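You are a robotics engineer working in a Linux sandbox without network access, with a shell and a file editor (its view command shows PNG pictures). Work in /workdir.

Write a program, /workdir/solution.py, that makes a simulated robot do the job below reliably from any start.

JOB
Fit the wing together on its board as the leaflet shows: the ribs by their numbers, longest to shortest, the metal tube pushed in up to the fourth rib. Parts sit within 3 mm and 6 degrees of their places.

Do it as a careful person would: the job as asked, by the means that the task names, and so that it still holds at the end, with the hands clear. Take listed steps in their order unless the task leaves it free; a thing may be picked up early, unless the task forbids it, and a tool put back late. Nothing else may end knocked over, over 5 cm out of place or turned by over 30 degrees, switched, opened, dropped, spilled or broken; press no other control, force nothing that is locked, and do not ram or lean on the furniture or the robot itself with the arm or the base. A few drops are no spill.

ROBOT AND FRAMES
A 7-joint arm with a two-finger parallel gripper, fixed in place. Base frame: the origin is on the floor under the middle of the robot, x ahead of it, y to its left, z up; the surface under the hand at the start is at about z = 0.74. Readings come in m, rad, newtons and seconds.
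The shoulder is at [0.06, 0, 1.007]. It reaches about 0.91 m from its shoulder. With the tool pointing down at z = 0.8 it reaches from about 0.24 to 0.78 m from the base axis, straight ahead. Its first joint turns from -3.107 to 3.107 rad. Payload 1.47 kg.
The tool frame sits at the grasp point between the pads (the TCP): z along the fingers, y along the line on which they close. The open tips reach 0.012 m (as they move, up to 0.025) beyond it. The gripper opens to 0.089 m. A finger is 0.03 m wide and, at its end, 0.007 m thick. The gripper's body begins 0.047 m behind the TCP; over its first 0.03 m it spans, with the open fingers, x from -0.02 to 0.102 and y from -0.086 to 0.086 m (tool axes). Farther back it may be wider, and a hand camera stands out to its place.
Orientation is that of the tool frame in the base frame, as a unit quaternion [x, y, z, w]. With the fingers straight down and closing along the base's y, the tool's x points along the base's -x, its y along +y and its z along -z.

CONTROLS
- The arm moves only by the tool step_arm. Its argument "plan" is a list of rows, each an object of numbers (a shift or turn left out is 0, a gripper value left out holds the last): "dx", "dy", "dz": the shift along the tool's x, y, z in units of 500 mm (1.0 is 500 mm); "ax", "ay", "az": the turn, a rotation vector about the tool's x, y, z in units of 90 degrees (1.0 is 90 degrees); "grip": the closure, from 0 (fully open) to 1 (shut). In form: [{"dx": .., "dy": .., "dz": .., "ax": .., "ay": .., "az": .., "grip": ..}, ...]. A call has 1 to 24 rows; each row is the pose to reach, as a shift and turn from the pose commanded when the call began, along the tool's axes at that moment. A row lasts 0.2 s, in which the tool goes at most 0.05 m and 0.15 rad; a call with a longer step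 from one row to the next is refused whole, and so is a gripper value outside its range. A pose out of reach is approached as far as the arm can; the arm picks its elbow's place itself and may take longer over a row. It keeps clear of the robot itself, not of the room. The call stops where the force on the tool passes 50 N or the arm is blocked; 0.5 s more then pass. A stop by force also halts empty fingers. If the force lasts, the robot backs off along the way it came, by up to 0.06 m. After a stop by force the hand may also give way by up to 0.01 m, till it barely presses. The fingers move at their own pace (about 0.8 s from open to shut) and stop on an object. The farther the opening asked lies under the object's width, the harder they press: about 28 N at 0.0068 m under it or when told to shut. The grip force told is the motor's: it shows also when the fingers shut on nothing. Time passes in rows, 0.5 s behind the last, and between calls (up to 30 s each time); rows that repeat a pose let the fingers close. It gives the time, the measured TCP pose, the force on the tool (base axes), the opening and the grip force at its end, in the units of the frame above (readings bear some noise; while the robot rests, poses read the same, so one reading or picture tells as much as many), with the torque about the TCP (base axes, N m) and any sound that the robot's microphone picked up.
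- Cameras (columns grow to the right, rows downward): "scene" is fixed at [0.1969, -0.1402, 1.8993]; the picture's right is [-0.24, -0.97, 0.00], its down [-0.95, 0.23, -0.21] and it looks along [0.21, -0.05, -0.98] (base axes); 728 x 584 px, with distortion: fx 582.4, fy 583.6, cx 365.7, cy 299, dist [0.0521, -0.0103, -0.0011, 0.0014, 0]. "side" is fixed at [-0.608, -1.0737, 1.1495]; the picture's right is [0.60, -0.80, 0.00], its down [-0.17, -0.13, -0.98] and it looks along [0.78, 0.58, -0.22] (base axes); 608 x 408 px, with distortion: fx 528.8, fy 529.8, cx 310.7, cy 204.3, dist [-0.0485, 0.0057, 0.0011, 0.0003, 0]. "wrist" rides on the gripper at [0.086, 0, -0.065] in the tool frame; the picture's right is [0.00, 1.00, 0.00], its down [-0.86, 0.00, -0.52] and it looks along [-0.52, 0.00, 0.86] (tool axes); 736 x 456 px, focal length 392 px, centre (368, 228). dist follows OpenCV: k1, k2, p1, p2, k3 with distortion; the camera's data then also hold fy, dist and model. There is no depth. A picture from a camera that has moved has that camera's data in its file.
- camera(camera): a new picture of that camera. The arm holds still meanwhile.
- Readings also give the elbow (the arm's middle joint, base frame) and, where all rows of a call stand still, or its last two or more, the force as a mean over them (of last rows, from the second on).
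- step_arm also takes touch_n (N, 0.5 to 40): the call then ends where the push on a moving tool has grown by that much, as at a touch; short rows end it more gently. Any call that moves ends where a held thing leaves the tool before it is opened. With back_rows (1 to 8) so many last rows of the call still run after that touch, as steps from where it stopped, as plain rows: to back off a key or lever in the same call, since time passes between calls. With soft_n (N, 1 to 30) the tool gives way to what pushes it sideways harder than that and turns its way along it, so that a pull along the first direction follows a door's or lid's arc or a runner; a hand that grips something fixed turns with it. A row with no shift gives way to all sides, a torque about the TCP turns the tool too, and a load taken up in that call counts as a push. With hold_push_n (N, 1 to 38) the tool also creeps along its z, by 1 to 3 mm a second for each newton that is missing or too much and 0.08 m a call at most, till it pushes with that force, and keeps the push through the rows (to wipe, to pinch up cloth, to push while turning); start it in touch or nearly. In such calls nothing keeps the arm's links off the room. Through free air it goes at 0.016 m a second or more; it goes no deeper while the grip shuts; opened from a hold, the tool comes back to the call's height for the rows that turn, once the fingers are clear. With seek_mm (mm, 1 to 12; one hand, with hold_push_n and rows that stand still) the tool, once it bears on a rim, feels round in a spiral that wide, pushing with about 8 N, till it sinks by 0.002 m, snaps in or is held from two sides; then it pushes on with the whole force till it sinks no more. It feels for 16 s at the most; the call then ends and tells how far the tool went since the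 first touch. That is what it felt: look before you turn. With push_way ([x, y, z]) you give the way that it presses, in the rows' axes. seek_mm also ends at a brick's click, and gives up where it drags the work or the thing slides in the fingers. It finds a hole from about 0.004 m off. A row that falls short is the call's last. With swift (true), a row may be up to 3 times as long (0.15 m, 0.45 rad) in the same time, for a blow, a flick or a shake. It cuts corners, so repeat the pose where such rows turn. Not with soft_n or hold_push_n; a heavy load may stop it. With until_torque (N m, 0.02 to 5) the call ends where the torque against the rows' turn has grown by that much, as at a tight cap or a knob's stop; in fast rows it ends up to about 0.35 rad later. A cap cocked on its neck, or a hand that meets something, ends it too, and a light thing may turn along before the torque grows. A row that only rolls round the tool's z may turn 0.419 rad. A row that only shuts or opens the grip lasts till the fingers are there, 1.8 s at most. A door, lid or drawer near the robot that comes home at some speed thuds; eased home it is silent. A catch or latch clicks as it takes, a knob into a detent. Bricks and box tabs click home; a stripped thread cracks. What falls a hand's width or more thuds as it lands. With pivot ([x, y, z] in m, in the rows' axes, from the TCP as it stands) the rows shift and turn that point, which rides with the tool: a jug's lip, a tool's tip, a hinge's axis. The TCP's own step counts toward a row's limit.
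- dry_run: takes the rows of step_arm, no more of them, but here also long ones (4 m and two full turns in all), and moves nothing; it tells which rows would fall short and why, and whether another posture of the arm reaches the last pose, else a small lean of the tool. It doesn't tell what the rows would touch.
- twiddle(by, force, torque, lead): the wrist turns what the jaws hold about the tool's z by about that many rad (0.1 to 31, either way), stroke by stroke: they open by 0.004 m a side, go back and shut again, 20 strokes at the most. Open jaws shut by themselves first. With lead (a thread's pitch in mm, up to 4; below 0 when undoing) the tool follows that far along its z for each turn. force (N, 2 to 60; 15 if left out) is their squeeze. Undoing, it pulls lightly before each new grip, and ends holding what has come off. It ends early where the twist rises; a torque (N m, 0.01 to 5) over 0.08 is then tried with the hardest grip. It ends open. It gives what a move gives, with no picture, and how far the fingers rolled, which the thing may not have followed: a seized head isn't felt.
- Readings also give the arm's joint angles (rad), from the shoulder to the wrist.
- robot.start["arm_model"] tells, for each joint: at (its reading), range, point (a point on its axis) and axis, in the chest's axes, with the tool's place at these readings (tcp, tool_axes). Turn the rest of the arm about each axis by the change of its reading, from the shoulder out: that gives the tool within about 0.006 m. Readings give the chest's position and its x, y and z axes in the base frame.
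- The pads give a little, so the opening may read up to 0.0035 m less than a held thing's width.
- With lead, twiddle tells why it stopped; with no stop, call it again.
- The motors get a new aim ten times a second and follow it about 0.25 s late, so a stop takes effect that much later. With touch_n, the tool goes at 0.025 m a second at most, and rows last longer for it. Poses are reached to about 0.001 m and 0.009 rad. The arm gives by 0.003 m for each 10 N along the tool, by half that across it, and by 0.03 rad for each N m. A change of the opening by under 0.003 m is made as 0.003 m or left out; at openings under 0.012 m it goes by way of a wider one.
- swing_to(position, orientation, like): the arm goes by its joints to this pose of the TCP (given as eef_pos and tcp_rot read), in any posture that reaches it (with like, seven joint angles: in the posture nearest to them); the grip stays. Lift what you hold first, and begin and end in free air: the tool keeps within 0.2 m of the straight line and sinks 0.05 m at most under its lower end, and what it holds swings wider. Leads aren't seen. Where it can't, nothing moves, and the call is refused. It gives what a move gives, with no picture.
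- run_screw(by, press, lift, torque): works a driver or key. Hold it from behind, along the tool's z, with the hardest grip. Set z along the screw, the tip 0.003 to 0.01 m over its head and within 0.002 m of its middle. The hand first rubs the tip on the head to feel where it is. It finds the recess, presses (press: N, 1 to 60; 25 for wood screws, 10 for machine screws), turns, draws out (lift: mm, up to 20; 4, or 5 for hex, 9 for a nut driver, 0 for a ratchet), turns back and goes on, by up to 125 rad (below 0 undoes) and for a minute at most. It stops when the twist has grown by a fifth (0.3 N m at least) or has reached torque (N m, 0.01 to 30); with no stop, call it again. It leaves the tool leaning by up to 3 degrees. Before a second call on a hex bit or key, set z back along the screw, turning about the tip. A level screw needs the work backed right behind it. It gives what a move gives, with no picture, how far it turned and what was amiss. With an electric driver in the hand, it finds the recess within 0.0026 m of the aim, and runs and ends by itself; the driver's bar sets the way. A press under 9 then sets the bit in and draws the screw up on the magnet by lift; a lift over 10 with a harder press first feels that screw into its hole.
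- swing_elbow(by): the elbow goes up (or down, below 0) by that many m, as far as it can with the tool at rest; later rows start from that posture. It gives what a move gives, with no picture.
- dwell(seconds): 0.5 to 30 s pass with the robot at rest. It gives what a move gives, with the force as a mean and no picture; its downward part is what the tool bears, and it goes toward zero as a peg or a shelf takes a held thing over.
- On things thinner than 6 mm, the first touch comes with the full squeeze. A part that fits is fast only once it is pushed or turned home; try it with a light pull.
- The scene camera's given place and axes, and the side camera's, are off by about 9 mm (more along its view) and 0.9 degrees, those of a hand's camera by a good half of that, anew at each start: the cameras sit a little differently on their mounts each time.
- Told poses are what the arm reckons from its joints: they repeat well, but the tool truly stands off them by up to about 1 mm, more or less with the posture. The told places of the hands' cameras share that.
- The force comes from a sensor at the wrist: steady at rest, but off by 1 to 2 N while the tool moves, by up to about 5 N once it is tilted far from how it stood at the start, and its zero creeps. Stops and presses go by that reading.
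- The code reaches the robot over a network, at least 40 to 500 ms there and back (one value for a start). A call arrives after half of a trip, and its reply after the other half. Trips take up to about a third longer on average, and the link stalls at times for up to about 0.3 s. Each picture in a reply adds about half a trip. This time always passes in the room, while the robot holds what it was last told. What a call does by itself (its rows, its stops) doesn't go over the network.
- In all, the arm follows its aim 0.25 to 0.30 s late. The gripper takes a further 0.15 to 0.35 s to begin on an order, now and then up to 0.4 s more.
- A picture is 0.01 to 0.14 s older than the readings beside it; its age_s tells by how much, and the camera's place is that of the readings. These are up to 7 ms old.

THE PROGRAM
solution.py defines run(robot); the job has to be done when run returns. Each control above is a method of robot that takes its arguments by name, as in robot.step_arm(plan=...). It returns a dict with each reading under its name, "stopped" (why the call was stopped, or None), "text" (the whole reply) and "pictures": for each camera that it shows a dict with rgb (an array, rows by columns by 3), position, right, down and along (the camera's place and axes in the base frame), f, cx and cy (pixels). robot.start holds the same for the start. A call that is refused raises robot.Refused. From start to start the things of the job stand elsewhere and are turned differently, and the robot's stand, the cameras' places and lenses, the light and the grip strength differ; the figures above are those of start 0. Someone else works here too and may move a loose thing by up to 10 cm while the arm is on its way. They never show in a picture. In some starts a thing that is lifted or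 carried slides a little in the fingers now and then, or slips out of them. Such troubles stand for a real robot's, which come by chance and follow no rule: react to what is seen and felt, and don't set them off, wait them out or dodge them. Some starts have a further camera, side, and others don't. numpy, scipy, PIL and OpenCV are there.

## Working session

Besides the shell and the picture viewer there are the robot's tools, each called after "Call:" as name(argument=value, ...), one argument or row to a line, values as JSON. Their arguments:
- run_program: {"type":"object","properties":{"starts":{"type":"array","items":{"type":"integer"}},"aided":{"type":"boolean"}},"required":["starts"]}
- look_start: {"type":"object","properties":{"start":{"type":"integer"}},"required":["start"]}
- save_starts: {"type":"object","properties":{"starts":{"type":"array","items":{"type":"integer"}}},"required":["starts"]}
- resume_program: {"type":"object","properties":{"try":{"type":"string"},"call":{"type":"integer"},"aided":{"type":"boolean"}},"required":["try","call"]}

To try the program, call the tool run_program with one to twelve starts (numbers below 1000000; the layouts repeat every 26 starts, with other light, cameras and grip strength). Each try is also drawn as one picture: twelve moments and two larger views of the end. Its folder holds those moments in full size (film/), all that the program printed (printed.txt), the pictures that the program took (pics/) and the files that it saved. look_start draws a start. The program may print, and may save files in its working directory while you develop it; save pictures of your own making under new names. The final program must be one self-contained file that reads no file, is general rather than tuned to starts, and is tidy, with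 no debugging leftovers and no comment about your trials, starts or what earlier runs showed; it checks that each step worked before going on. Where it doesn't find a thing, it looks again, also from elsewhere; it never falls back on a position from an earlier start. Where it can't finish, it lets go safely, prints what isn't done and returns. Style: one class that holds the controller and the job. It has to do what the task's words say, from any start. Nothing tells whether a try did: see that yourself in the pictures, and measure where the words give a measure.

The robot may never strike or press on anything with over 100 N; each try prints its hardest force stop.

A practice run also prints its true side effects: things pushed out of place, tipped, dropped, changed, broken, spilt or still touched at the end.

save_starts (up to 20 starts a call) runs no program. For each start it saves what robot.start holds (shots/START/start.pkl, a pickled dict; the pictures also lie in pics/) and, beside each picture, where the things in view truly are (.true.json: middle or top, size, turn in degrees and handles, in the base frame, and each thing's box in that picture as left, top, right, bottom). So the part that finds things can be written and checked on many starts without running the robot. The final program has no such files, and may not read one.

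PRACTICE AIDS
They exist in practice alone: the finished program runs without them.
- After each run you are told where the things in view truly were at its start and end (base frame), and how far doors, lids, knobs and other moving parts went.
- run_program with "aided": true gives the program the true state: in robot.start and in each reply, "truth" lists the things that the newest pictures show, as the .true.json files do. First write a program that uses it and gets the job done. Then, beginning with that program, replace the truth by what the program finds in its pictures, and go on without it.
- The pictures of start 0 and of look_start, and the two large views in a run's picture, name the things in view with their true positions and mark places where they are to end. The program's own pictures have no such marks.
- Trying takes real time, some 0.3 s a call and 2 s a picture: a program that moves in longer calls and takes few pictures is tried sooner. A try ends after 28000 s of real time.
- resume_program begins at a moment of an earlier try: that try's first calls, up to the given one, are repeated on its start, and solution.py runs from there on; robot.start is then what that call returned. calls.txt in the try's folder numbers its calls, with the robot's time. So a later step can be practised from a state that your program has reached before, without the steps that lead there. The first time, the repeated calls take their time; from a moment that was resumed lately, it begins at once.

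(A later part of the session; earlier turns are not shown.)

```bash
cd /workdir && cat src/d_robot*
```

```text
# ---------------------------------------------------------------- the job

def require(condition, trouble):
    if not condition:
        raise RuntimeError(trouble)


class WingBuilder:
    """Moves the arm, looks through the hand's camera and fits the parts."""

    def __init__(self, robot):
        self.robot = robot
        self.reply = robot.start
        self.aim = self.measured()
        self.parts = make_parts()
        self.blocks = jig_blocks(self.parts)
        self.jig = joined(self.blocks)
        self.lines = plan_lines()
        self.sheet = prism([(-210, -117.5), (210, -117.5), (210, 117.5), (-210, 117.5)], 2, -0.01, 0, 5)
        self.slab = moved(prism(box_outline(235, 20), 0, -210, 210, 50), pose(z=-20))
        self.gains = None           # white balance
        self.mount = np.eye(4)      # the camera's true pose, seen from its told pose
        self.board = None           # the board's latest pose
        self.bench = None           # the board's first pose, round which things are laid out
        self.leaflet = None         # the pose of the leaflet's lower edge
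        self.rack = None            # the pose of the ribs' rack
        self.rest_z = REST_Z        # height of the strips' rest, as the arm reckons it
        self.held = None            # pose of the part in the fingers, in the tool's frame
        self.troubled = False       # whether something has gone amiss since the last review

    # ------------------------------------------------------------ the arm

    def measured(self):
        matrix = np.eye(4)
        matrix[:3, :3] = Rotation.from_quat(self.reply['tcp_rot']).as_matrix()
        matrix[:3, 3] = np.array(self.reply['eef_pos']) * 1000
        return matrix

    def opening(self):
        return self.reply['opening'] * 1000

    def follow(self, poses, opening=None, **options):
        """Runs through the poses, one a row; returns whether the last was reached."""
        for first in range(0, len(poses), 24):
            batch = poses[first:first + 24]
            rows = []
            for target in batch:
                step = untwist(inverse(self.aim) @ target) / ([500] * 3 + [500 * np.pi] * 3)
                rows.append(dict(zip(('dx', 'dy', 'dz', 'ax', 'ay', 'az'), map(float, step))))
                if opening is not None:
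                    rows[-1]['grip'] = float(np.clip(1 - opening / FULL_OPENING, 0, 1))
            self.reply = self.robot.step_arm(plan=rows, **options)
            self.trace(batch[-1], options)  #DEV
            here = self.measured()
            if 'lies on the row' in self.reply['text']:
                self.aim = nearest_on_path([self.aim] + batch, here[:3, 3])
                return False
            if self.reply['stopped'] or 'out of reach' in self.reply['text']:
                self.aim = here
                return False
            self.aim = batch[-1]
        return True

    def move(self, *targets, opening=None, stride=45.0, **options):
        return self.follow(trail(self.aim, targets, stride), opening, **options)

    def set_opening(self, opening):
        self.follow([self.aim], opening)

    def swing(self, target):
        """Goes by the joints into the elbow-up posture, which also makes the commanded pose known exactly."""
        bearing = bearing_of(target[:3, 3])
        like = [bearing, -0.2, 0, 2.0, 0, 1.3, wrap(bearing - heading_of(target))]
        try:
            self.reply = self.robot.swing_to(position=list(target[:3, 3] / 1000), like=list(map(float, like)),
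                                             orientation=list(Rotation.from_matrix(target[:3, :3]).as_quat()))
        except self.robot.Refused as error:
            self.note('swing refused', error)  #DEV
            return False
        self.trace(target, 'swing')  #DEV
        self.aim = self.measured() if self.reply['stopped'] else target
        return not self.reply['stopped']

    def unwind(self):
        """Takes up the elbow-up posture in the free air before the shoulder."""
        self.swing(pose(*SHOULDER[:2], 1030, bearing_of(self.aim[:3, 3])) @ hand((340, 0, 0), 0))

    def hazard(self, tool, load=()):
        """A cost for a pose that strains the arm or brings hand or load near the leaflet or the arm's foot."""
        points = apply(tool, np.vstack([HAND, *load]))
        depth = 130 - np.linalg.norm(points[:, :2] - SHOULDER[:2], axis=1).min()
        if self.leaflet is not None:
            x, y, z = apply(inverse(self.leaflet), points).T
            depth = max(depth, np.min([245 - abs(x), y + 35 - 0.48 * z, 290 - z], 0).max())
        return 3 * strain(tool) + max(0.0, depth) / 3

    def easiest(self, options):
        """Of pairs of a cost and a pose, the pose for which cost and hazard are least."""
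        return min(options, key=lambda option: option[0] + self.hazard(option[1]))[1]

    def upright_hand(self, place, height):
        """The tool at a height over a pose, closing across it, whichever way round is easier."""
        return self.easiest([(0.1 * abs(wrap(heading_of(place) + turn - heading_of(self.aim))),
                              place @ hand((0, 0, height), turn)) for turn in (0, np.pi)])

    def route(self, target, height, load=(), stride=45):
        """Poses up to a height and across to above the target, drawn back from the leaflet where need be."""
        start, end = (raised(tool, max(0.0, height - tool[2, 3])) for tool in (self.aim, target))
        back = np.zeros(3) if self.bench is None else -self.bench[:3, 1]
        options = []
        for first, second in product((0, 70, 140), repeat=2):
            poses = trail(self.aim, [start, shifted(start, first * back), shifted(end, second * back), end], stride)
            options.append(((first + second) / 70 + stride / 45 * sum(self.hazard(tool, load) for tool in poses), poses))
        return min(options, key=lambda option: option[0])[1]

    def travel(self, target, opening=None):
        """Brings the empty hand to a pose; returns whether it got there."""
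        if self.aim[2, 3] < 830:
            self.move(raised(self.aim, 835 - self.aim[2, 3]))
        for _ in range(2):
            poses = self.route(target, CRUISE_Z)
            if not self.follow(poses, opening):
                self.move(raised(self.aim, 40))
            if np.linalg.norm(self.aim[:3, 3] - poses[-1][:3, 3]) < 150:
                self.swing(poses[-1])
                return self.aim is target or self.move(target)
            self.unwind()
        return False

    # ------------------------------------------------------------ the camera

    def view_of(self, picture):
        if self.gains is None:
            self.gains = white_balance(picture['rgb'])
        gains = np.ones(3, np.float32) if self.gains is None else self.gains
        view = make_view(picture, self.measured()[:3, 3], self.opening(), gains)
        view.camera = view.camera @ self.mount
        view.seen = inverse(view.camera)
        view.free = view.board = view.clear = unhidden(view, self.mount)
        view.wing = view.wood = np.zeros_like(view.free)
        if self.board is not None:
            view.board = paint(view, self.sheet, view.seen @ self.board)
            slab, margin = paint(view, self.slab, view.seen @ self.board), np.ones((5, 5), np.uint8)
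            view.clear = view.free & (cv2.dilate(slab, margin) <= cv2.erode(view.board, margin))
            view.wing, view.wood = wing_masks(view, self.parts, self.board)
        return view

    def photo(self):
        self.reply = self.robot.dwell(seconds=0.5)
        picture = self.robot.camera(camera='wrist')['pictures']['wrist']
        self.keep(picture)  #DEV
        return self.view_of(picture)

    def look(self, tool, opening=FULL_OPENING):
        self.travel(tool, opening)
        return self.photo()

    def look_down(self, point, distance):
        """A view of a point from above."""
        return self.look(self.easiest([
            (2 * abs(lean - CAMERA_TILT) + abs(turn), viewpoint(point, distance, bearing_of(point) + turn, lean))
            for lean in (0.2, 0.35, CAMERA_TILT, 0.7, 0.9) for turn in (0, 0.4, -0.4)]))

    def look_across(self, part, place, farther=0):
        """A view of a part's whole length, from the side."""
        middle, distance = apply(place, (0, 0, part.height / 2)), 150 + part.length / 4 + farther
        return self.look(self.easiest([
            (cost + 0.2 * abs(wrap(heading - heading_of(self.aim))), viewpoint(middle, distance, heading, lean))
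            for heading in heading_of(place) + np.array([0.5, -0.5]) * np.pi
            for cost, lean in ((0, -0.1), (0.3, 0.05), (0.8, 0.2), (1.5, 1.05))]))

    # ------------------------------------------------------------ the board

    def board_marks(self, view, relation, reach):
        marks = line_marks(view, self.lines, relation, reach), outline_marks(view, self.jig, 'block', relation, reach)
        return [np.vstack(pair) for pair in zip(*marks)]

    def spot_board(self):
        """The board's rough pose and a view of it; looks round the table if it is not in sight."""
        if self.bench is None:
            view = self.photo()
            self.unwind()
        else:
            view = self.look_down(self.bench[:3, 3], 400)
        for bearing in (None, 0.35, -0.3, 0.9, -0.9, 0.0, 1.5, -1.5):
            if bearing is not None:
                point = apply(pose(*SHOULDER[:2], BOARD_Z, bearing), (400, 0, 0))
                view = self.look(viewpoint(point, 420, bearing, 0.3))
            rough = match_blocks(view, self.blocks)
            if rough is not None:
                view = self.look(viewpoint(rough[:3, 3], 330, heading_of(rough) + np.pi / 2, 0.3))
                rough = match_blocks(view, self.blocks)
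            if rough is not None:
                return rough, view
        raise RuntimeError('the board is nowhere to be seen')

    def find_board(self):
        """Finds the board; the first time also the leaflet, and from more views how the camera sits on the hand."""
        first = self.bench is None
        rough, view = self.spot_board()
        views = [view]
        stations = ((-90, 190, 1, 0), (90, 170, 1, 0.1), (-110, 170, 0, 0), (110, 170, 0, 0), (120, 190, 2, 0),
                    (-100, 170, 2, 0))
        for u, distance, turn, lean in stations if first else stations[:2]:
            tool = viewpoint(apply(rough, (u, 0, 0)), distance, heading_of(rough) + turn * np.pi / 2, lean)
            require(self.travel(tool, FULL_OPENING), 'the hand does not get round the board')
            views.append(self.photo())

        def board_at(values):
            return rough @ twist([*values[6:9], 0, 0, values[9]])

        spreads = [10, 10, 10, 15, 15, 15] if first else [0.01] * 6
        values, count = adjust(views, lambda x: [inverse(view.camera @ twist(x[:6])) @ board_at(x) for view in views],
                               self.board_marks, spreads + [10, 10, 0.3, 20], (30, 20, 12, 6, 3, 2))
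        self.note('calibrated', values.round(2), count)  #DEV
        require(count > (2500 if first else 300), 'the views of the board do not agree')
        self.mount, self.board = self.mount @ twist(values[:6]), board_at(values)
        if first:
            self.bench = self.board
            self.leaflet = find_leaflet(self.look_down(apply(self.board, (0, 150, -20)), 430), self.board)
            self.note('leaflet', show(inverse(self.board) @ self.leaflet))  #DEV

    def board_in(self, view, least=25):
        """The board's pose as this view shows it, free of the arm's own errors; the board slides easily."""
        values, count = adjust([view], lambda x: [view.seen @ self.board @ twist(x)], self.board_marks,
                               [1, 1, 0.2, 0.5, 0.5, 2], (6, 3, 2))
        board = self.board @ twist(values * (count > 35))
        count += len(outline_marks(view, self.sheet, 'sheet', view.seen @ board, 2)[0])
        self.note('board', values.round(2), count)  #DEV
        if count < least:
            self.board = None
            raise RuntimeError('the board is not where it was')
        if count > 200:
            self.board = self.board @ twist(values * [1, 1, 0, 0, 0, 1])
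        return board

    # ------------------------------------------------------------ finding the parts

    def locate(self, part):
        """Looks over the table until the part is found; returns the posture in which it lies."""
        side = -1 if part.kind in ('rib', 'tip') else 1
        points = [apply(self.bench, (side * u, v, -20)) for u, v in LOOKOUTS]
        if part.last_seen is None:
            ways = [self.survey_rack, self.search] if part.kind == 'rib' else [self.survey]
        else:
            points.insert(0, np.r_[part.last_seen, TABLE_Z])
            ways = [self.search, self.survey_rack] if part.kind == 'rib' else [self.search]
        for point in points:
            wide = self.look_down(point, 430)
            for way in ways:
                found = way(part, wide)
                if found:
                    return found
        raise RuntimeError('it is nowhere to be seen')

    def surfaces(self, place):
        """The heights at which a part may lie at this place."""
        u, v, _ = apply(inverse(self.board), place[:3, 3])
        return [BOARD_Z] if abs(u) < 210 and abs(v) < 118 else [self.rest_z, self.rest_z + TABLE_Z - REST_Z]

    def guess(self, postures, wide):
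        """Rough poses of the things in a wide view that may be a part in one of these postures, the likeliest first."""
        layers, bars, guesses = materials(wide), [], []
        for material, length, width in sorted({(posture.material, *bar_size(posture)) for posture in postures}):
            taken = [(bar, length, 14) for bar in bars]
            if material == 'rib' and length < 200 and self.rack is not None:
                taken.append((self.rack, 230, 60))
            bars += [bar for bar in find_bars(wide, layers[material], length, width, 756, 0.35)[:8]
                     if not any(overlap(bar, length, *other) for other in taken)]
        for bar in bars:
            scores = []
            for posture in postures:
                place, _ = fit(posture, raised(bar, -3 - posture.height / 2), [wide], [6, 4, 3, 0.1, 15, 20])
                score = likeness(wide, layers[posture.material], posture.shape, place)
                scores.append(score + (score > 0.4 and right_wood(posture, wide, place)))
            if max(scores) > 0.4 and np.linalg.norm((bar[:3, 3] - SHOULDER)[:2]) < 880:
                guesses.append((max(scores), bar))
        self.note('guesses', [(round(float(score), 2), bar[:2, 3].round()) for score, bar in guesses])  #DEV
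        return [bar for _, bar in sorted(guesses, key=lambda guess: -guess[0])]

    def survey(self, part, wide):
        """Looks closely at each thing that may be the part, lying as it was laid out; returns it, or None."""
        for bar in self.guess([part], wide):
            if self.surfaces(bar) == [BOARD_Z] and part.kind == 'tube':
< truncated lines 287-475 >
...     for angle in np.radians(degrees)])

        require(tilt(np.arange(6, 97, 6)), 'it could not be stood up')
        balance = 90 + np.degrees(np.arctan2(fallen.height, fallen.width))
        for peak in (balance + 3, balance + 6):
            self.set_opening(np.hypot(fallen.width, fallen.height) + 3)
            tilt(96 + (peak - 96) * np.array([0.3, 0.6, 0.85, 1, 1, 1, 0.7, 0.3, 0]))
            self.set_opening(0)
            self.photo()  #DEV
            self.note('tipped', round(peak), round(self.opening(), 1))  #DEV
            if not self.holding(fallen.width):
                break
        tilt(np.arange(90, -1, -6))
        if not self.holding(part.width):
            return fallen
        self.held = self.held @ pose(z=fallen.height)
        return part

    # ------------------------------------------------------------ fitting a part

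    def carry(self, part, place):
        """Brings the part that is held to a pose, gently and close over the work."""
        tool = place @ inverse(self.held)
        load = [apply(self.held, np.outer(np.linspace(-0.5, 0.5, 7), (part.length, 0, 0)))]
        height = BOARD_Z + (24 if part.kind in ('spar', 'edge') else 35) + tool[2, 3] - place[2, 3]
        poses = self.route(tool, height, load, 30)
        arrived = self.follow(poses + path(poses[-1], tool, 20))
        require(self.holding(), 'it slipped out of the fingers')
        require(arrived, 'the hand did not get to the board')

    def sight(self, part):
        """Measures the board and the held part in one picture; returns the tool's pose that fits the part."""
        view = self.photo()
        require(self.holding(), 'it slipped out of the fingers')
        board = self.board_in(view, least=0)
        ends = 2 if part.kind in ('rib', 'tip') else 0.01
        place, count = fit(part, view.tool @ self.held, [view], [ends, 0.5, 0.01, 0.01, 0.01, 3])
        self.note('in hand', untwist(inverse(view.tool @ self.held) @ place).round(2), count)  #DEV
        if count > 25:
            self.held = inverse(view.tool) @ place
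        return board @ part.place @ inverse(self.held)

    def lower(self, tool, dip=0.0):
        """Goes down from above a pose until something is touched; returns by how much the hand stays above it.

        A rib dips its nose on the way, so that the main spar centres it before its tail passes the trailing edge.
        """
        spar = self.board @ self.parts[0].place
        entry = spar @ pose(roll=-dip) @ inverse(spar) @ tool
        self.move(raised(self.aim, max(0.0, tool[2, 3] + 17 - self.aim[2, 3])), raised(entry, 17), stride=10)
        self.move(raised(entry, 5.5), raised(tool, 1.2), raised(tool, -3), stride=1.5, touch_n=5)
        self.note('lowered', untwist(inverse(tool) @ self.measured()).round(1))  #DEV
        return self.measured()[2, 3] - tool[2, 3]

    def seat(self, part, feel):
        """Sets the held part into its place; with feel, tries close by as long as it stays high."""
        self.carry(part, raised(self.board @ part.place, 24))
        allowance = {'rib': (0, 0.25, 0), 'tip': (0.4, 0, 0)}.get(part.kind, (0, 0, 0))
        tool = shifted(self.sight(part), self.board[:3, :3] @ allowance)
        enough = {'spar': 1.6, 'edge': 2.8, 'rib': 6.2, 'carbon': 6, 'tip': 12.5}[part.kind]
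        dip, trials = 0.035 * (feel and part.kind == 'rib'), []
        for shift in SHIFTS:
            trial = shifted(tool, (self.board @ part.place)[:3, :2] @ shift)
            height = self.lower(trial, dip)
            require(self.holding(), 'it slipped out of the fingers')
            if height < enough or not feel:
                break
            trials.append((height + 0.3 * np.hypot(*shift), trial))
        else:
            self.lower(min(trials, key=lambda option: option[0])[1], dip)
        self.let_go()

    def turn_over(self, fallen):
        """Lays a fallen strip across the spars, its held end rolled so far that it tips onto its underside."""
        spot = inverse(self.held)[0, 3]
        level = self.goal(fallen, spot)
        place = level @ resting(fallen.body, -TIPPING * np.sign(fallen.roll) * (abs(spot) > 100))
        self.carry(fallen, raised(level, 32))
        require(self.move(raised(place, 26) @ inverse(self.held)), 'the hand did not get to the board')
        self.photo()  #DEV
        self.move(place @ inverse(self.held), stride=2, touch_n=2)
        self.set_opening(self.opening() + 9)
        self.held = None
        self.move(self.aim @ pose(z=-25), stride=4)

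    def let_go(self):
        self.set_opening(np.clip(self.opening() + 8, 12, FULL_OPENING))
        self.held = None
        self.move(raised(self.aim, 45), stride=12)

    def press(self, part, point):
        """Pushes the part down with the shut fingers; returns by how much its top then stands too high."""
        tool = self.upright_hand(self.board @ part.place @ pose(*point), fingertip(0))
        self.follow(self.route(raised(tool, 30), tool[2, 3] + 30), 0)
        self.set_opening(0)
        self.move(raised(tool, 15))
        self.move(raised(tool, -3), stride=1.5, touch_n=8)
        height = self.measured()[2, 3] - tool[2, 3]
        self.note('pressed', round(height, 1))  #DEV
        self.move(raised(tool, 45), stride=12)
        return height

    def slide_back(self, part):
        """Slides the carbon spar to its place, as it creeps along its notches; returns whether it is there."""
        for _ in range(5):
            view = self.look_down(apply(self.board @ part.place, (-125, 0, 0)), 200)
            home = self.board_in(view) @ part.place
            shift = apply(inverse(home), between_ends(view, part, home, 14)[:3, 3])[0]
            self.note('crept', round(shift, 1))  #DEV
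            if abs(shift) < 1.4:
                return True
            step = np.clip(shift, -6, 6)
            tool = self.upright_hand(home @ pose(step / 2), fingertip(part.width) + part.tips + 1)
            require(self.travel(raised(tool, 25), part.width + 9), 'the hand did not get to it')
            if self.move(tool, stride=4, touch_n=5):
                self.set_opening(0)
                self.move(shifted(tool, -step * home[:3, 0]), stride=0.7, touch_n=4)
            self.let_go()
        return abs(shift) < 2.5

    def thread(self, part):
        """Feeds the held tube through the ribs' holes as far as the fingers can go, slowly where it meets a rib."""
        def tool_at(back):
            return self.board @ part.place @ pose(-back, side, up + 0.4) @ inverse(self.held)

        last = 68 + apply(inverse(self.held), [(0, 0, 0), (0, 0, 25)])[:, 0].max()
        legs = [(face + step, stride) for face in (132, 88, 44) for step, stride in ((4, 2.5), (-5, 0.5))]
        legs = [leg for leg in legs if leg[0] > last] + [(last, 0.7)]
        self.carry(part, self.board @ part.place @ pose(-140, 0, 15))
        for side, up in POKES:
            self.move(tool_at(140), stride=6)
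            all(self.move(tool_at(back), stride=stride, touch_n=2) for back, stride in legs)
            self.note('poked', side, up, apply(inverse(self.board @ part.place), (self.measured() @ self.held)[:3, 3]).round(1))  #DEV
            require(self.holding(), 'it slipped out of the fingers')
            if np.linalg.norm((self.measured() - tool_at(last))[:3, 3]) < 4:
                return self.let_go()
            self.move(tool_at(140), stride=5)
        raise RuntimeError('it does not go through the holes')

    def push_home(self, part, force):
        """Pushes the tube in with the shut fingers; returns whether it comes to a stop where it should."""
        self.board_in(self.look_down((self.board @ part.place)[:3, 3], 240))
        end = self.board @ part.place @ pose(-part.length / 2 - 15, 0, -3)
        tool, along = self.upright_hand(end, fingertip(0)), end[:3, 0]
        self.travel(raised(shifted(tool, -72 * along), 30), 0)
        self.set_opening(0)
        self.move(shifted(tool, -72 * along), stride=4, touch_n=4)
        if self.move(shifted(tool, -4 * along), stride=2.5, touch_n=force):
            self.move(shifted(tool, 4 * along), stride=0.4, touch_n=force)
        short = (tool[:3, 3] - self.measured()[:3, 3]) @ along
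        self.note('pushed', round(short, 1))  #DEV
        self.move(shifted(self.aim, -6 * along))
        self.move(raised(self.aim, 50), stride=12)
        return abs(short) < 2.2

    def shows_home(self, part, farther):
        """Whether a picture shows the part in its place."""
        home = self.board @ part.place
        if part.length > 300:
            view = self.look_across(part, home, farther)
        elif part.kind == 'rib':
            point = apply(home, (0, -70 - farther, 10))
            view = self.look(self.easiest([(0.5 * turn, viewpoint(point, 170 + farther, heading_of(home) + turn, 0.1))
                                           for turn in (0, np.pi)]))
        else:
            view = self.look_down(home[:3, 3], 200 + farther)
        home = self.board_in(view) @ part.place
        guesses = [home, home @ pose(yaw=np.pi)] if part.kind == 'spar' else [home]
        spreads = [3, 3, 1, 0.01, 0.01, 20] if part.kind == 'tip' else [0.05, 0.3, 3, 0.01, 20, 3]
        place, count = max((fit(part, guess, [view], spreads) for guess in guesses), key=lambda option: option[1])
        if part.kind == 'carbon':
            place = between_ends(view, part, home)
        error = np.linalg.norm(apply(place, part.body.corners) - apply(home, part.body.corners), axis=1).max()
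        self.note('inspected', part.name, untwist(inverse(home) @ place).round(1), count, round(error, 1))  #DEV
        return count > 40 and error < 2.3

    def inspect(self, part):
        """Whether the part is in its place; a picture that says no gets a second opinion."""
        return any(self.shows_home(part, farther) for farther in (0, 40))

    def expect(self, part, posture):
        """Notes where to look first for a part that is about to be let go of in this posture."""
        part.hint = self.board @ posture.place
        part.last_seen = part.hint[:2, 3]

    def insert(self, part, found):
        """Threads the held tube and pushes it home; one that lay astray is first laid flat and taken anew."""
        if found is not part:
            self.expect(part, found)
            self.carry(found, raised(part.hint, 24))
            self.lower(raised(part.hint, -3) @ inverse(self.held))
            self.let_go()
            require(self.survey(part, self.look_down(part.hint[:3, 3], 430)), 'it has rolled away')
            self.pick(part)
        self.expect(part, part)
        self.thread(part)
        require(any(self.push_home(part, force) for force in (2, 3, 5)), 'it did not go home')

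    def install(self, part):
        """One attempt at a part, from finding it to checking it in its place."""
        found = self.locate(part) if part.pose is None else part
        part.last_seen = found.pose[:2, 3]
        if part.blocked and part.open_side and found.pose[2, 3] < RACK_Z - 1:
            self.drag(found, part.open_side)
            part.pose = None
            part.blocked.clear()
            raise RuntimeError('it lay against something and is drawn away')
        self.pick(found, astray=part.hint is not None)
        part.blocked.clear()
        if part.kind == 'tube':
            return self.insert(part, found)
        if found.crosswise:
            self.expect(part, found)
            self.turn_over(found)
            raise RuntimeError('it had fallen over and is laid down again')
        held = self.stand_up(found, part) if found.roll else found
        self.expect(part, held)
        self.seat(held, feel=found is part)
        require(not held.roll and held.place is part.place, 'it had fallen over and is laid down again')
        points = {'tip': [(8, -3)], 'carbon': [(-88, 0), (88, 0)]}.get(part.kind, [])
        heights = [self.press(part, (*point, part.height)) for point in points]
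        require(all(abs(height) < 2.3 for height in heights), 'it stands too high')
        require((part.kind != 'carbon' or self.slide_back(part)) and self.inspect(part), 'it does not sit in its place')

    # ------------------------------------------------------------ the whole job

    def free_hand(self):
        """Lets go after a trouble; a part that is still held is first set down."""
        if self.held is not None and self.holding():
            self.move(raised(self.aim, TABLE_Z + 20 - self.aim[2, 3]), stride=3, touch_n=4)
        self.let_go()

    def persist(self, step, part):
        """Does a step with a part, again after each trouble; returns what the step returns."""
        for _ in range(ATTEMPTS):
            self.note('=====', part.name)  #DEV
            try:
                if self.board is None:
                    self.find_board()
                return step(part)
            except (RuntimeError, self.robot.Refused) as trouble:
                print(f'{part.name}: {trouble}')
                self.troubled = True
                self.trouble(part, trouble)  #DEV
                if self.held is not None or part.last_seen is None:
                    part.last_seen, part.hint = self.aim[:2, 3], None
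                self.free_hand()
        raise RuntimeError(f'the {part.name} could not be fitted')

    def complete(self, part):
        part.fitted = False
        self.persist(self.install, part)
        part.fitted = True

    def review(self):
        """Looks again at the parts that later ones can jolt out of place, and fits those anew that have moved.

        After a trouble this takes in the spars or the ribs too, as long as nothing lies on them.
        """
        checks = {'edge': self.inspect, 'tip': self.inspect, 'carbon': self.slide_back}
        kinds = {part.kind for part in self.parts if part.fitted}
        if self.troubled and 'carbon' not in kinds:
            checks['rib' if 'rib' in kinds else 'spar'] = self.inspect
        self.troubled = False
        for part in self.parts:
            if part.fitted and part.kind in checks and not self.persist(checks[part.kind], part):
                print(f'{part.name}: it has left its place')
                self.expect(part, part)
                if part.kind == 'edge':
                    part.spots = {44 * bay: abs(bay) / 4 for bay in range(-2, 3)}
                self.complete(part)

    def work(self):
        try:
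            for part in self.parts:
                self.complete(part)
                if self.troubled or part.name in ('rib 8', 'tube'):
                    self.review()
        except (RuntimeError, self.robot.Refused) as trouble:
            print(f'Stopped: {trouble}.')
        self.move(raised(self.aim, max(0.0, 950 - self.aim[2, 3])), opening=FULL_OPENING)
        missing = [part.name for part in self.parts if not part.fitted]
        print('Not done: ' + ', '.join(missing) if missing else 'The wing is assembled.')
```

```bash
cd /workdir && sed -n 283,478p src/d_robot.py
```

```text
    def survey(self, part, wide):
        """Looks closely at each thing that may be the part, lying as it was laid out; returns it, or None."""
        for bar in self.guess([part], wide):
            if self.surfaces(bar) == [BOARD_Z] and part.kind == 'tube':
                continue
            if part.kind == 'tip':
                close, surfaces = self.look_down(bar[:3, 3], 220), self.surfaces(bar)[-1:]
            else:
                close, surfaces = self.look_across(part, raised(bar, -7)), self.surfaces(bar)
            place = measure(part, bar, [wide, close], surfaces)
            score = likeness(close, materials(close)['rib' if part.kind == 'edge' else part.kind], part.shape, place)
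            self.note('measured', part.name, 0, show(place), round(score, 2), right_wood(part, close, place))  #DEV
            likely = score > {'edge': 0.72, 'tube': 0.42}.get(part.kind, 0.5) and right_wood(part, close, place)
            if likely and part.kind == 'spar':
                nose = self.parts[2]    # in the shade, the leading edge looks much like a spar
                rival = support(nose, measure(nose, bar, [wide, close], surfaces), close)
                likely = abs(roll_of(place)) < 0.2 and support(part, place, close) > rival
            if likely:
                part.pose = upright(part, place)
                if part.kind == 'edge' and abs(place[2, 3] - REST_Z) < 5 and part.pose[2, 0] == 0:
                    self.rest_z = place[2, 3]
                return part
        return None

    def search(self, part, wide):
        """As survey, for a part that may lie anyhow; returns the posture in which it is found, or None."""
        alike = [other for other in self.parts if not other.fitted and other.pose is None
                 and (other.kind == part.kind or {other.kind, part.kind} == {'spar', 'edge'})]
        bars = self.guess([part, *part.fallen], wide)
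        if part.hint is not None:
            bars.insert(0, raised(part.hint, part.height / 2))
            part.hint = None
        for bar in bars:
            close, surfaces = self.look_across(part, raised(bar, -7)), self.surfaces(bar)
            above = self.look_down(bar[:3, 3], 250)
            if part.kind == 'tube':
                found = posture_of(part, 0.0)
                place = settle(part, bar, [wide, above, close], range(740, 795, 4), [2, 1, 1, 0, 15, 10])
                share = np.mean([likeness(view, materials(view)['tube'], part.shape, place) for view in (above, close)])
            else:
                found, place, share = identify(alike, wide, bar, [above, close], surfaces + [surfaces[0] + 14])
            self.note('identified', found.name, round(np.degrees(found.roll)), show(place), round(share, 2))  #DEV
            if found.name == part.name and share > (0.48 if part.kind == 'rib' else 0.4) and place[2, 3] > TABLE_Z - 5:
                found = as_gripped(part, found, between_ends(close, found, place) if part.kind == 'carbon' else place)
                if found is part and part.kind == 'edge' and surfaces == [BOARD_Z] and part.pose[2, 3] < BOARD_Z + 7:
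                    part.pose[2, 3] = BOARD_Z + 1.5     # it may ride on the jig, so the fingers go down to the board
                found.crowding = crowding(above, found, found.pose)
                part.hint, part.open_side = found.pose, open_side(above, found, found.pose)
                return found
        return None

    def survey_rack(self, part, wide):
        """Finds the rack in a wide view and reads which rib stands where; returns the posture of this one, or None."""
        ribs = [rib for rib in self.parts if rib.kind == 'rib']
        for rack in find_bars(wide, materials(wide)['rib'], 212, 100, RACK_Z, 0.6)[:1]:
            rack = aligned(rack, pose(yaw=bearing_of(rack[:3, 3]) - np.pi / 2))
            views = [self.look(self.easiest([
                (2 * abs(lean - CAMERA_TILT), viewpoint(apply(rack, (x, -40, 0)), 260, heading_of(rack) + np.pi / 2, lean))
                for lean in (0.35, CAMERA_TILT, 0.7)])) for x in (-30, 30)]
            rack, layers = fit_rack(views, rack)
            if self.rack is None:
                for rib, place in read_rack(views, layers, rack, ribs):
                    self.note('in rack', rib.name, show(place))  #DEV
                    rib.pose, self.rack = place, aligned(rack, place @ pose(yaw=-np.pi / 2))
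                return part if part.pose is not None else None
            rack, others = aligned(rack, self.rack), [rib for rib in ribs if rib.pose is not None]
            for rib in others:
                rib.pose = rack @ inverse(self.rack) @ rib.pose
            self.rack, place = rack, find_stray(views, layers, rack, part, others)
            if place is not None:
                gap = min([abs(apply(inverse(place), rib.pose[:3, 3])[1]) for rib in others] + [26])
                shift = apply(inverse(rack), place[:3, 3])[1]
                self.note('stray', show(place), round(gap, 1), round(shift, 1))  #DEV
                found = part if gap > 17 and abs(shift) < 25 and len(part.blocked) < 2 else posture_of(part, 0.0)
                found.pose = upright(found, place)
                found.crowding = {} if found is part else crowding(views[0], found, found.pose)
                return found
        return None

    # ------------------------------------------------------------ taking a part

    def goal(self, part, spot):
        """Where a part is to go; a strip that is laid crosswise gets the end with the fingers toward the robot."""
        return self.board @ part.place @ pose(yaw=np.pi * (part.crosswise and spot < 0))

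    def plan_grip(self, part):
        """The tool's pose in the part's frame, its pose for taking it, and the width that it closes on."""
        on_table = part.pose[2, 3] < RACK_Z - 1.5 and part.kind != 'rib'
        rolls = (0, 0.05, 0.1) + ((0.2, 0.3) if on_table or part.kind == 'tube' else ())
        if part.width > 20:
            rolls = (0,)
        leans = (0, 0.17, 0.35, 0.5, 0.65) if part.kind == 'rib' else (0, 0.17, -0.15, 0.35, -0.3)
        ways = (0, np.pi) if part.kind in ('carbon', 'tube') else (0,)
        work = joined([self.sheet, self.jig] + [moved(other.body, other.place) for other in self.parts if other.fitted])
        work = apply(self.board, work.samples[:, 0])
        work = work[(abs(apply(inverse(part.pose), work)) < [part.length / 2 + 25, part.width / 2 + 20, 60]).all(1)]
        options = []
        for spot, turn, lean in product(part.spots, (0, np.pi), leans):
            middle, width, tips = section(part, spot)
            corner = 15 * abs(np.sin(lean))
            tips = max(tips, corner - 3) if part.kind == 'tube' else tips + corner - (corner > 5) * (tips > 3) * 2
            grip = hand((spot, middle, tips), turn, lean) @ pose(z=-fingertip(width))
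            cost = part.spots[spot] + 4 * abs(lean) + (lean < 0) + self.hazard(self.goal(part, spot) @ grip)
            cost += 1.5 * (part.kind == 'rib' and turn > 0) + 0.5 * (40 < abs(spot) < 86 and not on_table)
            for way, roll, sign in product(ways, rolls, (1, -1)):
                place = part.pose @ pose(yaw=way)
                tool = place @ pose(z=max(tips, 0) + 3 * roll) @ pose(roll=sign * roll) @ pose(z=-max(tips, 0)) @ grip
                room = 15 * part.crowding.get(-spot if way else spot, 0) + 2 * intrusion(tool, width, work)
                room += sum(3 + 2 * (tool[:3, 2] @ other[:3, 2] > 0.97) for other in part.blocked
                            if np.linalg.norm((tool - other)[:2, 3]) < 16)
                options.append((cost + 12 * roll + room + self.hazard(tool), grip, tool, place, width))
        cost, grip, tool, part.pose, width = min(options, key=lambda option: option[0])
        self.note('grip', round(cost, 2), show(grip), show(tool), round(width, 1))  #DEV
        return grip, inverse(part.pose) @ tool, width

    def holding(self, width=None):
        """Whether the fingers hold something, or something of this width."""
        return (self.reply['grasp_force'] > 10 and self.opening() > 2.5
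                and (width is None or -3 < self.opening() - width < 1.5))

    def pick(self, part, astray=False):
        """Checks the part's pose from just above it, grips it and lifts it; a part astray may show too little for that."""
        grip, reach, width = self.plan_grip(part)
        point = apply(part.pose, (0 if part.kind == 'rib' else grip[0, 3], 0, part.height))
        view = self.look(aimed(part.pose @ reach, point, 160), width + (5.5 if part.blocked else 9))
        ends = 3 if part.kind in ('rib', 'tip') else 0.01
        place, count = fit(part, part.pose, [view], [ends, 3, ends / 2, 0.01, 0.01, 20])
        self.note('hover', untwist(inverse(part.pose) @ place).round(1), count)  #DEV
        place, part.pose = place if count >= 15 else part.pose, None
        require(count >= 15 or astray, 'it is no longer where it was seen')
        if self.rack is not None and part.kind == 'rib' and overlap(place, part.length, self.rack, 212, 50):
            require(not rack_moved(view, self.rack), 'its rack has moved')
        tool = place @ reach
        if self.move(place @ pose(z=28) @ reach):
            self.move(tool, stride=4, touch_n=5)
        down = self.measured()[2, 3] - tool[2, 3] < (7 if part.place[2, 3] < 0 else 3 + 10 * abs(tool[2, 1]))
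        if down:
            self.set_opening(0)
        if not down or not self.holding(None if part.roll else width):
            part.blocked.append(tool)
            raise RuntimeError('the fingers did not get round it')
        slip = untwist(reach @ inverse(self.measured()) @ place)
        self.held = inverse(grip) @ twist(slip * [1, 0, 1, 0, 1, 0])
        self.lift(part, place, view)

    def drag(self, part, side):
        """Draws a part on the table away from the thing that it lies against, with the shut fingers on its top."""
        top = part.pose @ pose(0, side * max(2, 9 - part.width / 2), part.height)
        tool = self.upright_hand(top, fingertip(0))
        require(self.travel(raised(tool, 25), 0), 'the hand did not get to it')
        self.set_opening(0)
        if not self.move(raised(tool, -4), stride=1.5, touch_n=2):
            self.move(shifted(self.aim, 22 * side * top[:3, 1]), stride=2, hold_push_n=2)
        self.move(raised(self.aim, 50), stride=12)

    def lift(self, part, place, view):
        """Lifts the held part.

        A tube that is in the ribs is first drawn out; a strip whose rest comes along is peeled off, one end first.
        """
        along, across, up = apply(inverse(self.board @ self.parts[-1].place), place[:3, 3])
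        if part.kind == 'tube' and along > -140 and np.hypot(across, up) < 7:
            self.move(shifted(self.aim, -(140 + along) * self.board[:3, 0]), stride=3)
        start = self.aim
        self.move(raised(start, 30), stride=8)
        for side in (1, -1, None):
            require(self.holding(), 'it slipped out of the fingers')
            if part.length < 300 or abs(place[2, 3] - REST_Z) > 6 or not clings(part, view, self.photo(), place, 30):
                return
            require(side, 'it is wedged in its rest')
            self.move(start, stride=4, touch_n=4)
            pivot = place @ pose(inverse(self.held)[0, 3] + 70 * side)
            self.move(*[pivot @ pose(pitch=side * angle) @ inverse(pivot) @ start for angle in np.linspace(0.01, 0.08, 8)])
            self.move(raised(self.aim, 10), raised(start, 30), stride=3)

    def stand_up(self, fallen, part):
        """Points the hand upward and lets a fallen part tip over onto the lower pad; returns the posture then held.

        A part that only leant has been righted by the fingers as they shut.
        """
        if abs(fallen.roll) < 1.35 and self.holding(part.width):
            self.held[1, 3] = 0
            return part
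        balanced = abs(inverse(self.held)[0, 3] - part.balance) <= 12
        if not balanced or abs(np.sin(fallen.roll)) < 0.99 or not self.holding(fallen.width):
            return fallen
        side, bearing = np.sign(fallen.roll), bearing_of(self.board[:3, 3])
        start = pose(*SHOULDER[:2], 880, bearing) @ pose(280, yaw=side * np.pi / 2)
        self.carry(fallen, start)

        def tilt(degrees):
            return self.follow([start @ pose(z=272, roll=-side * angle) @ pose(z=-272) @ inverse(self.held)
                                for angle in np.radians(degrees)])

        require(tilt(np.arange(6, 97, 6)), 'it could not be stood up')
        balance = 90 + np.degrees(np.arctan2(fallen.height, fallen.width))
```

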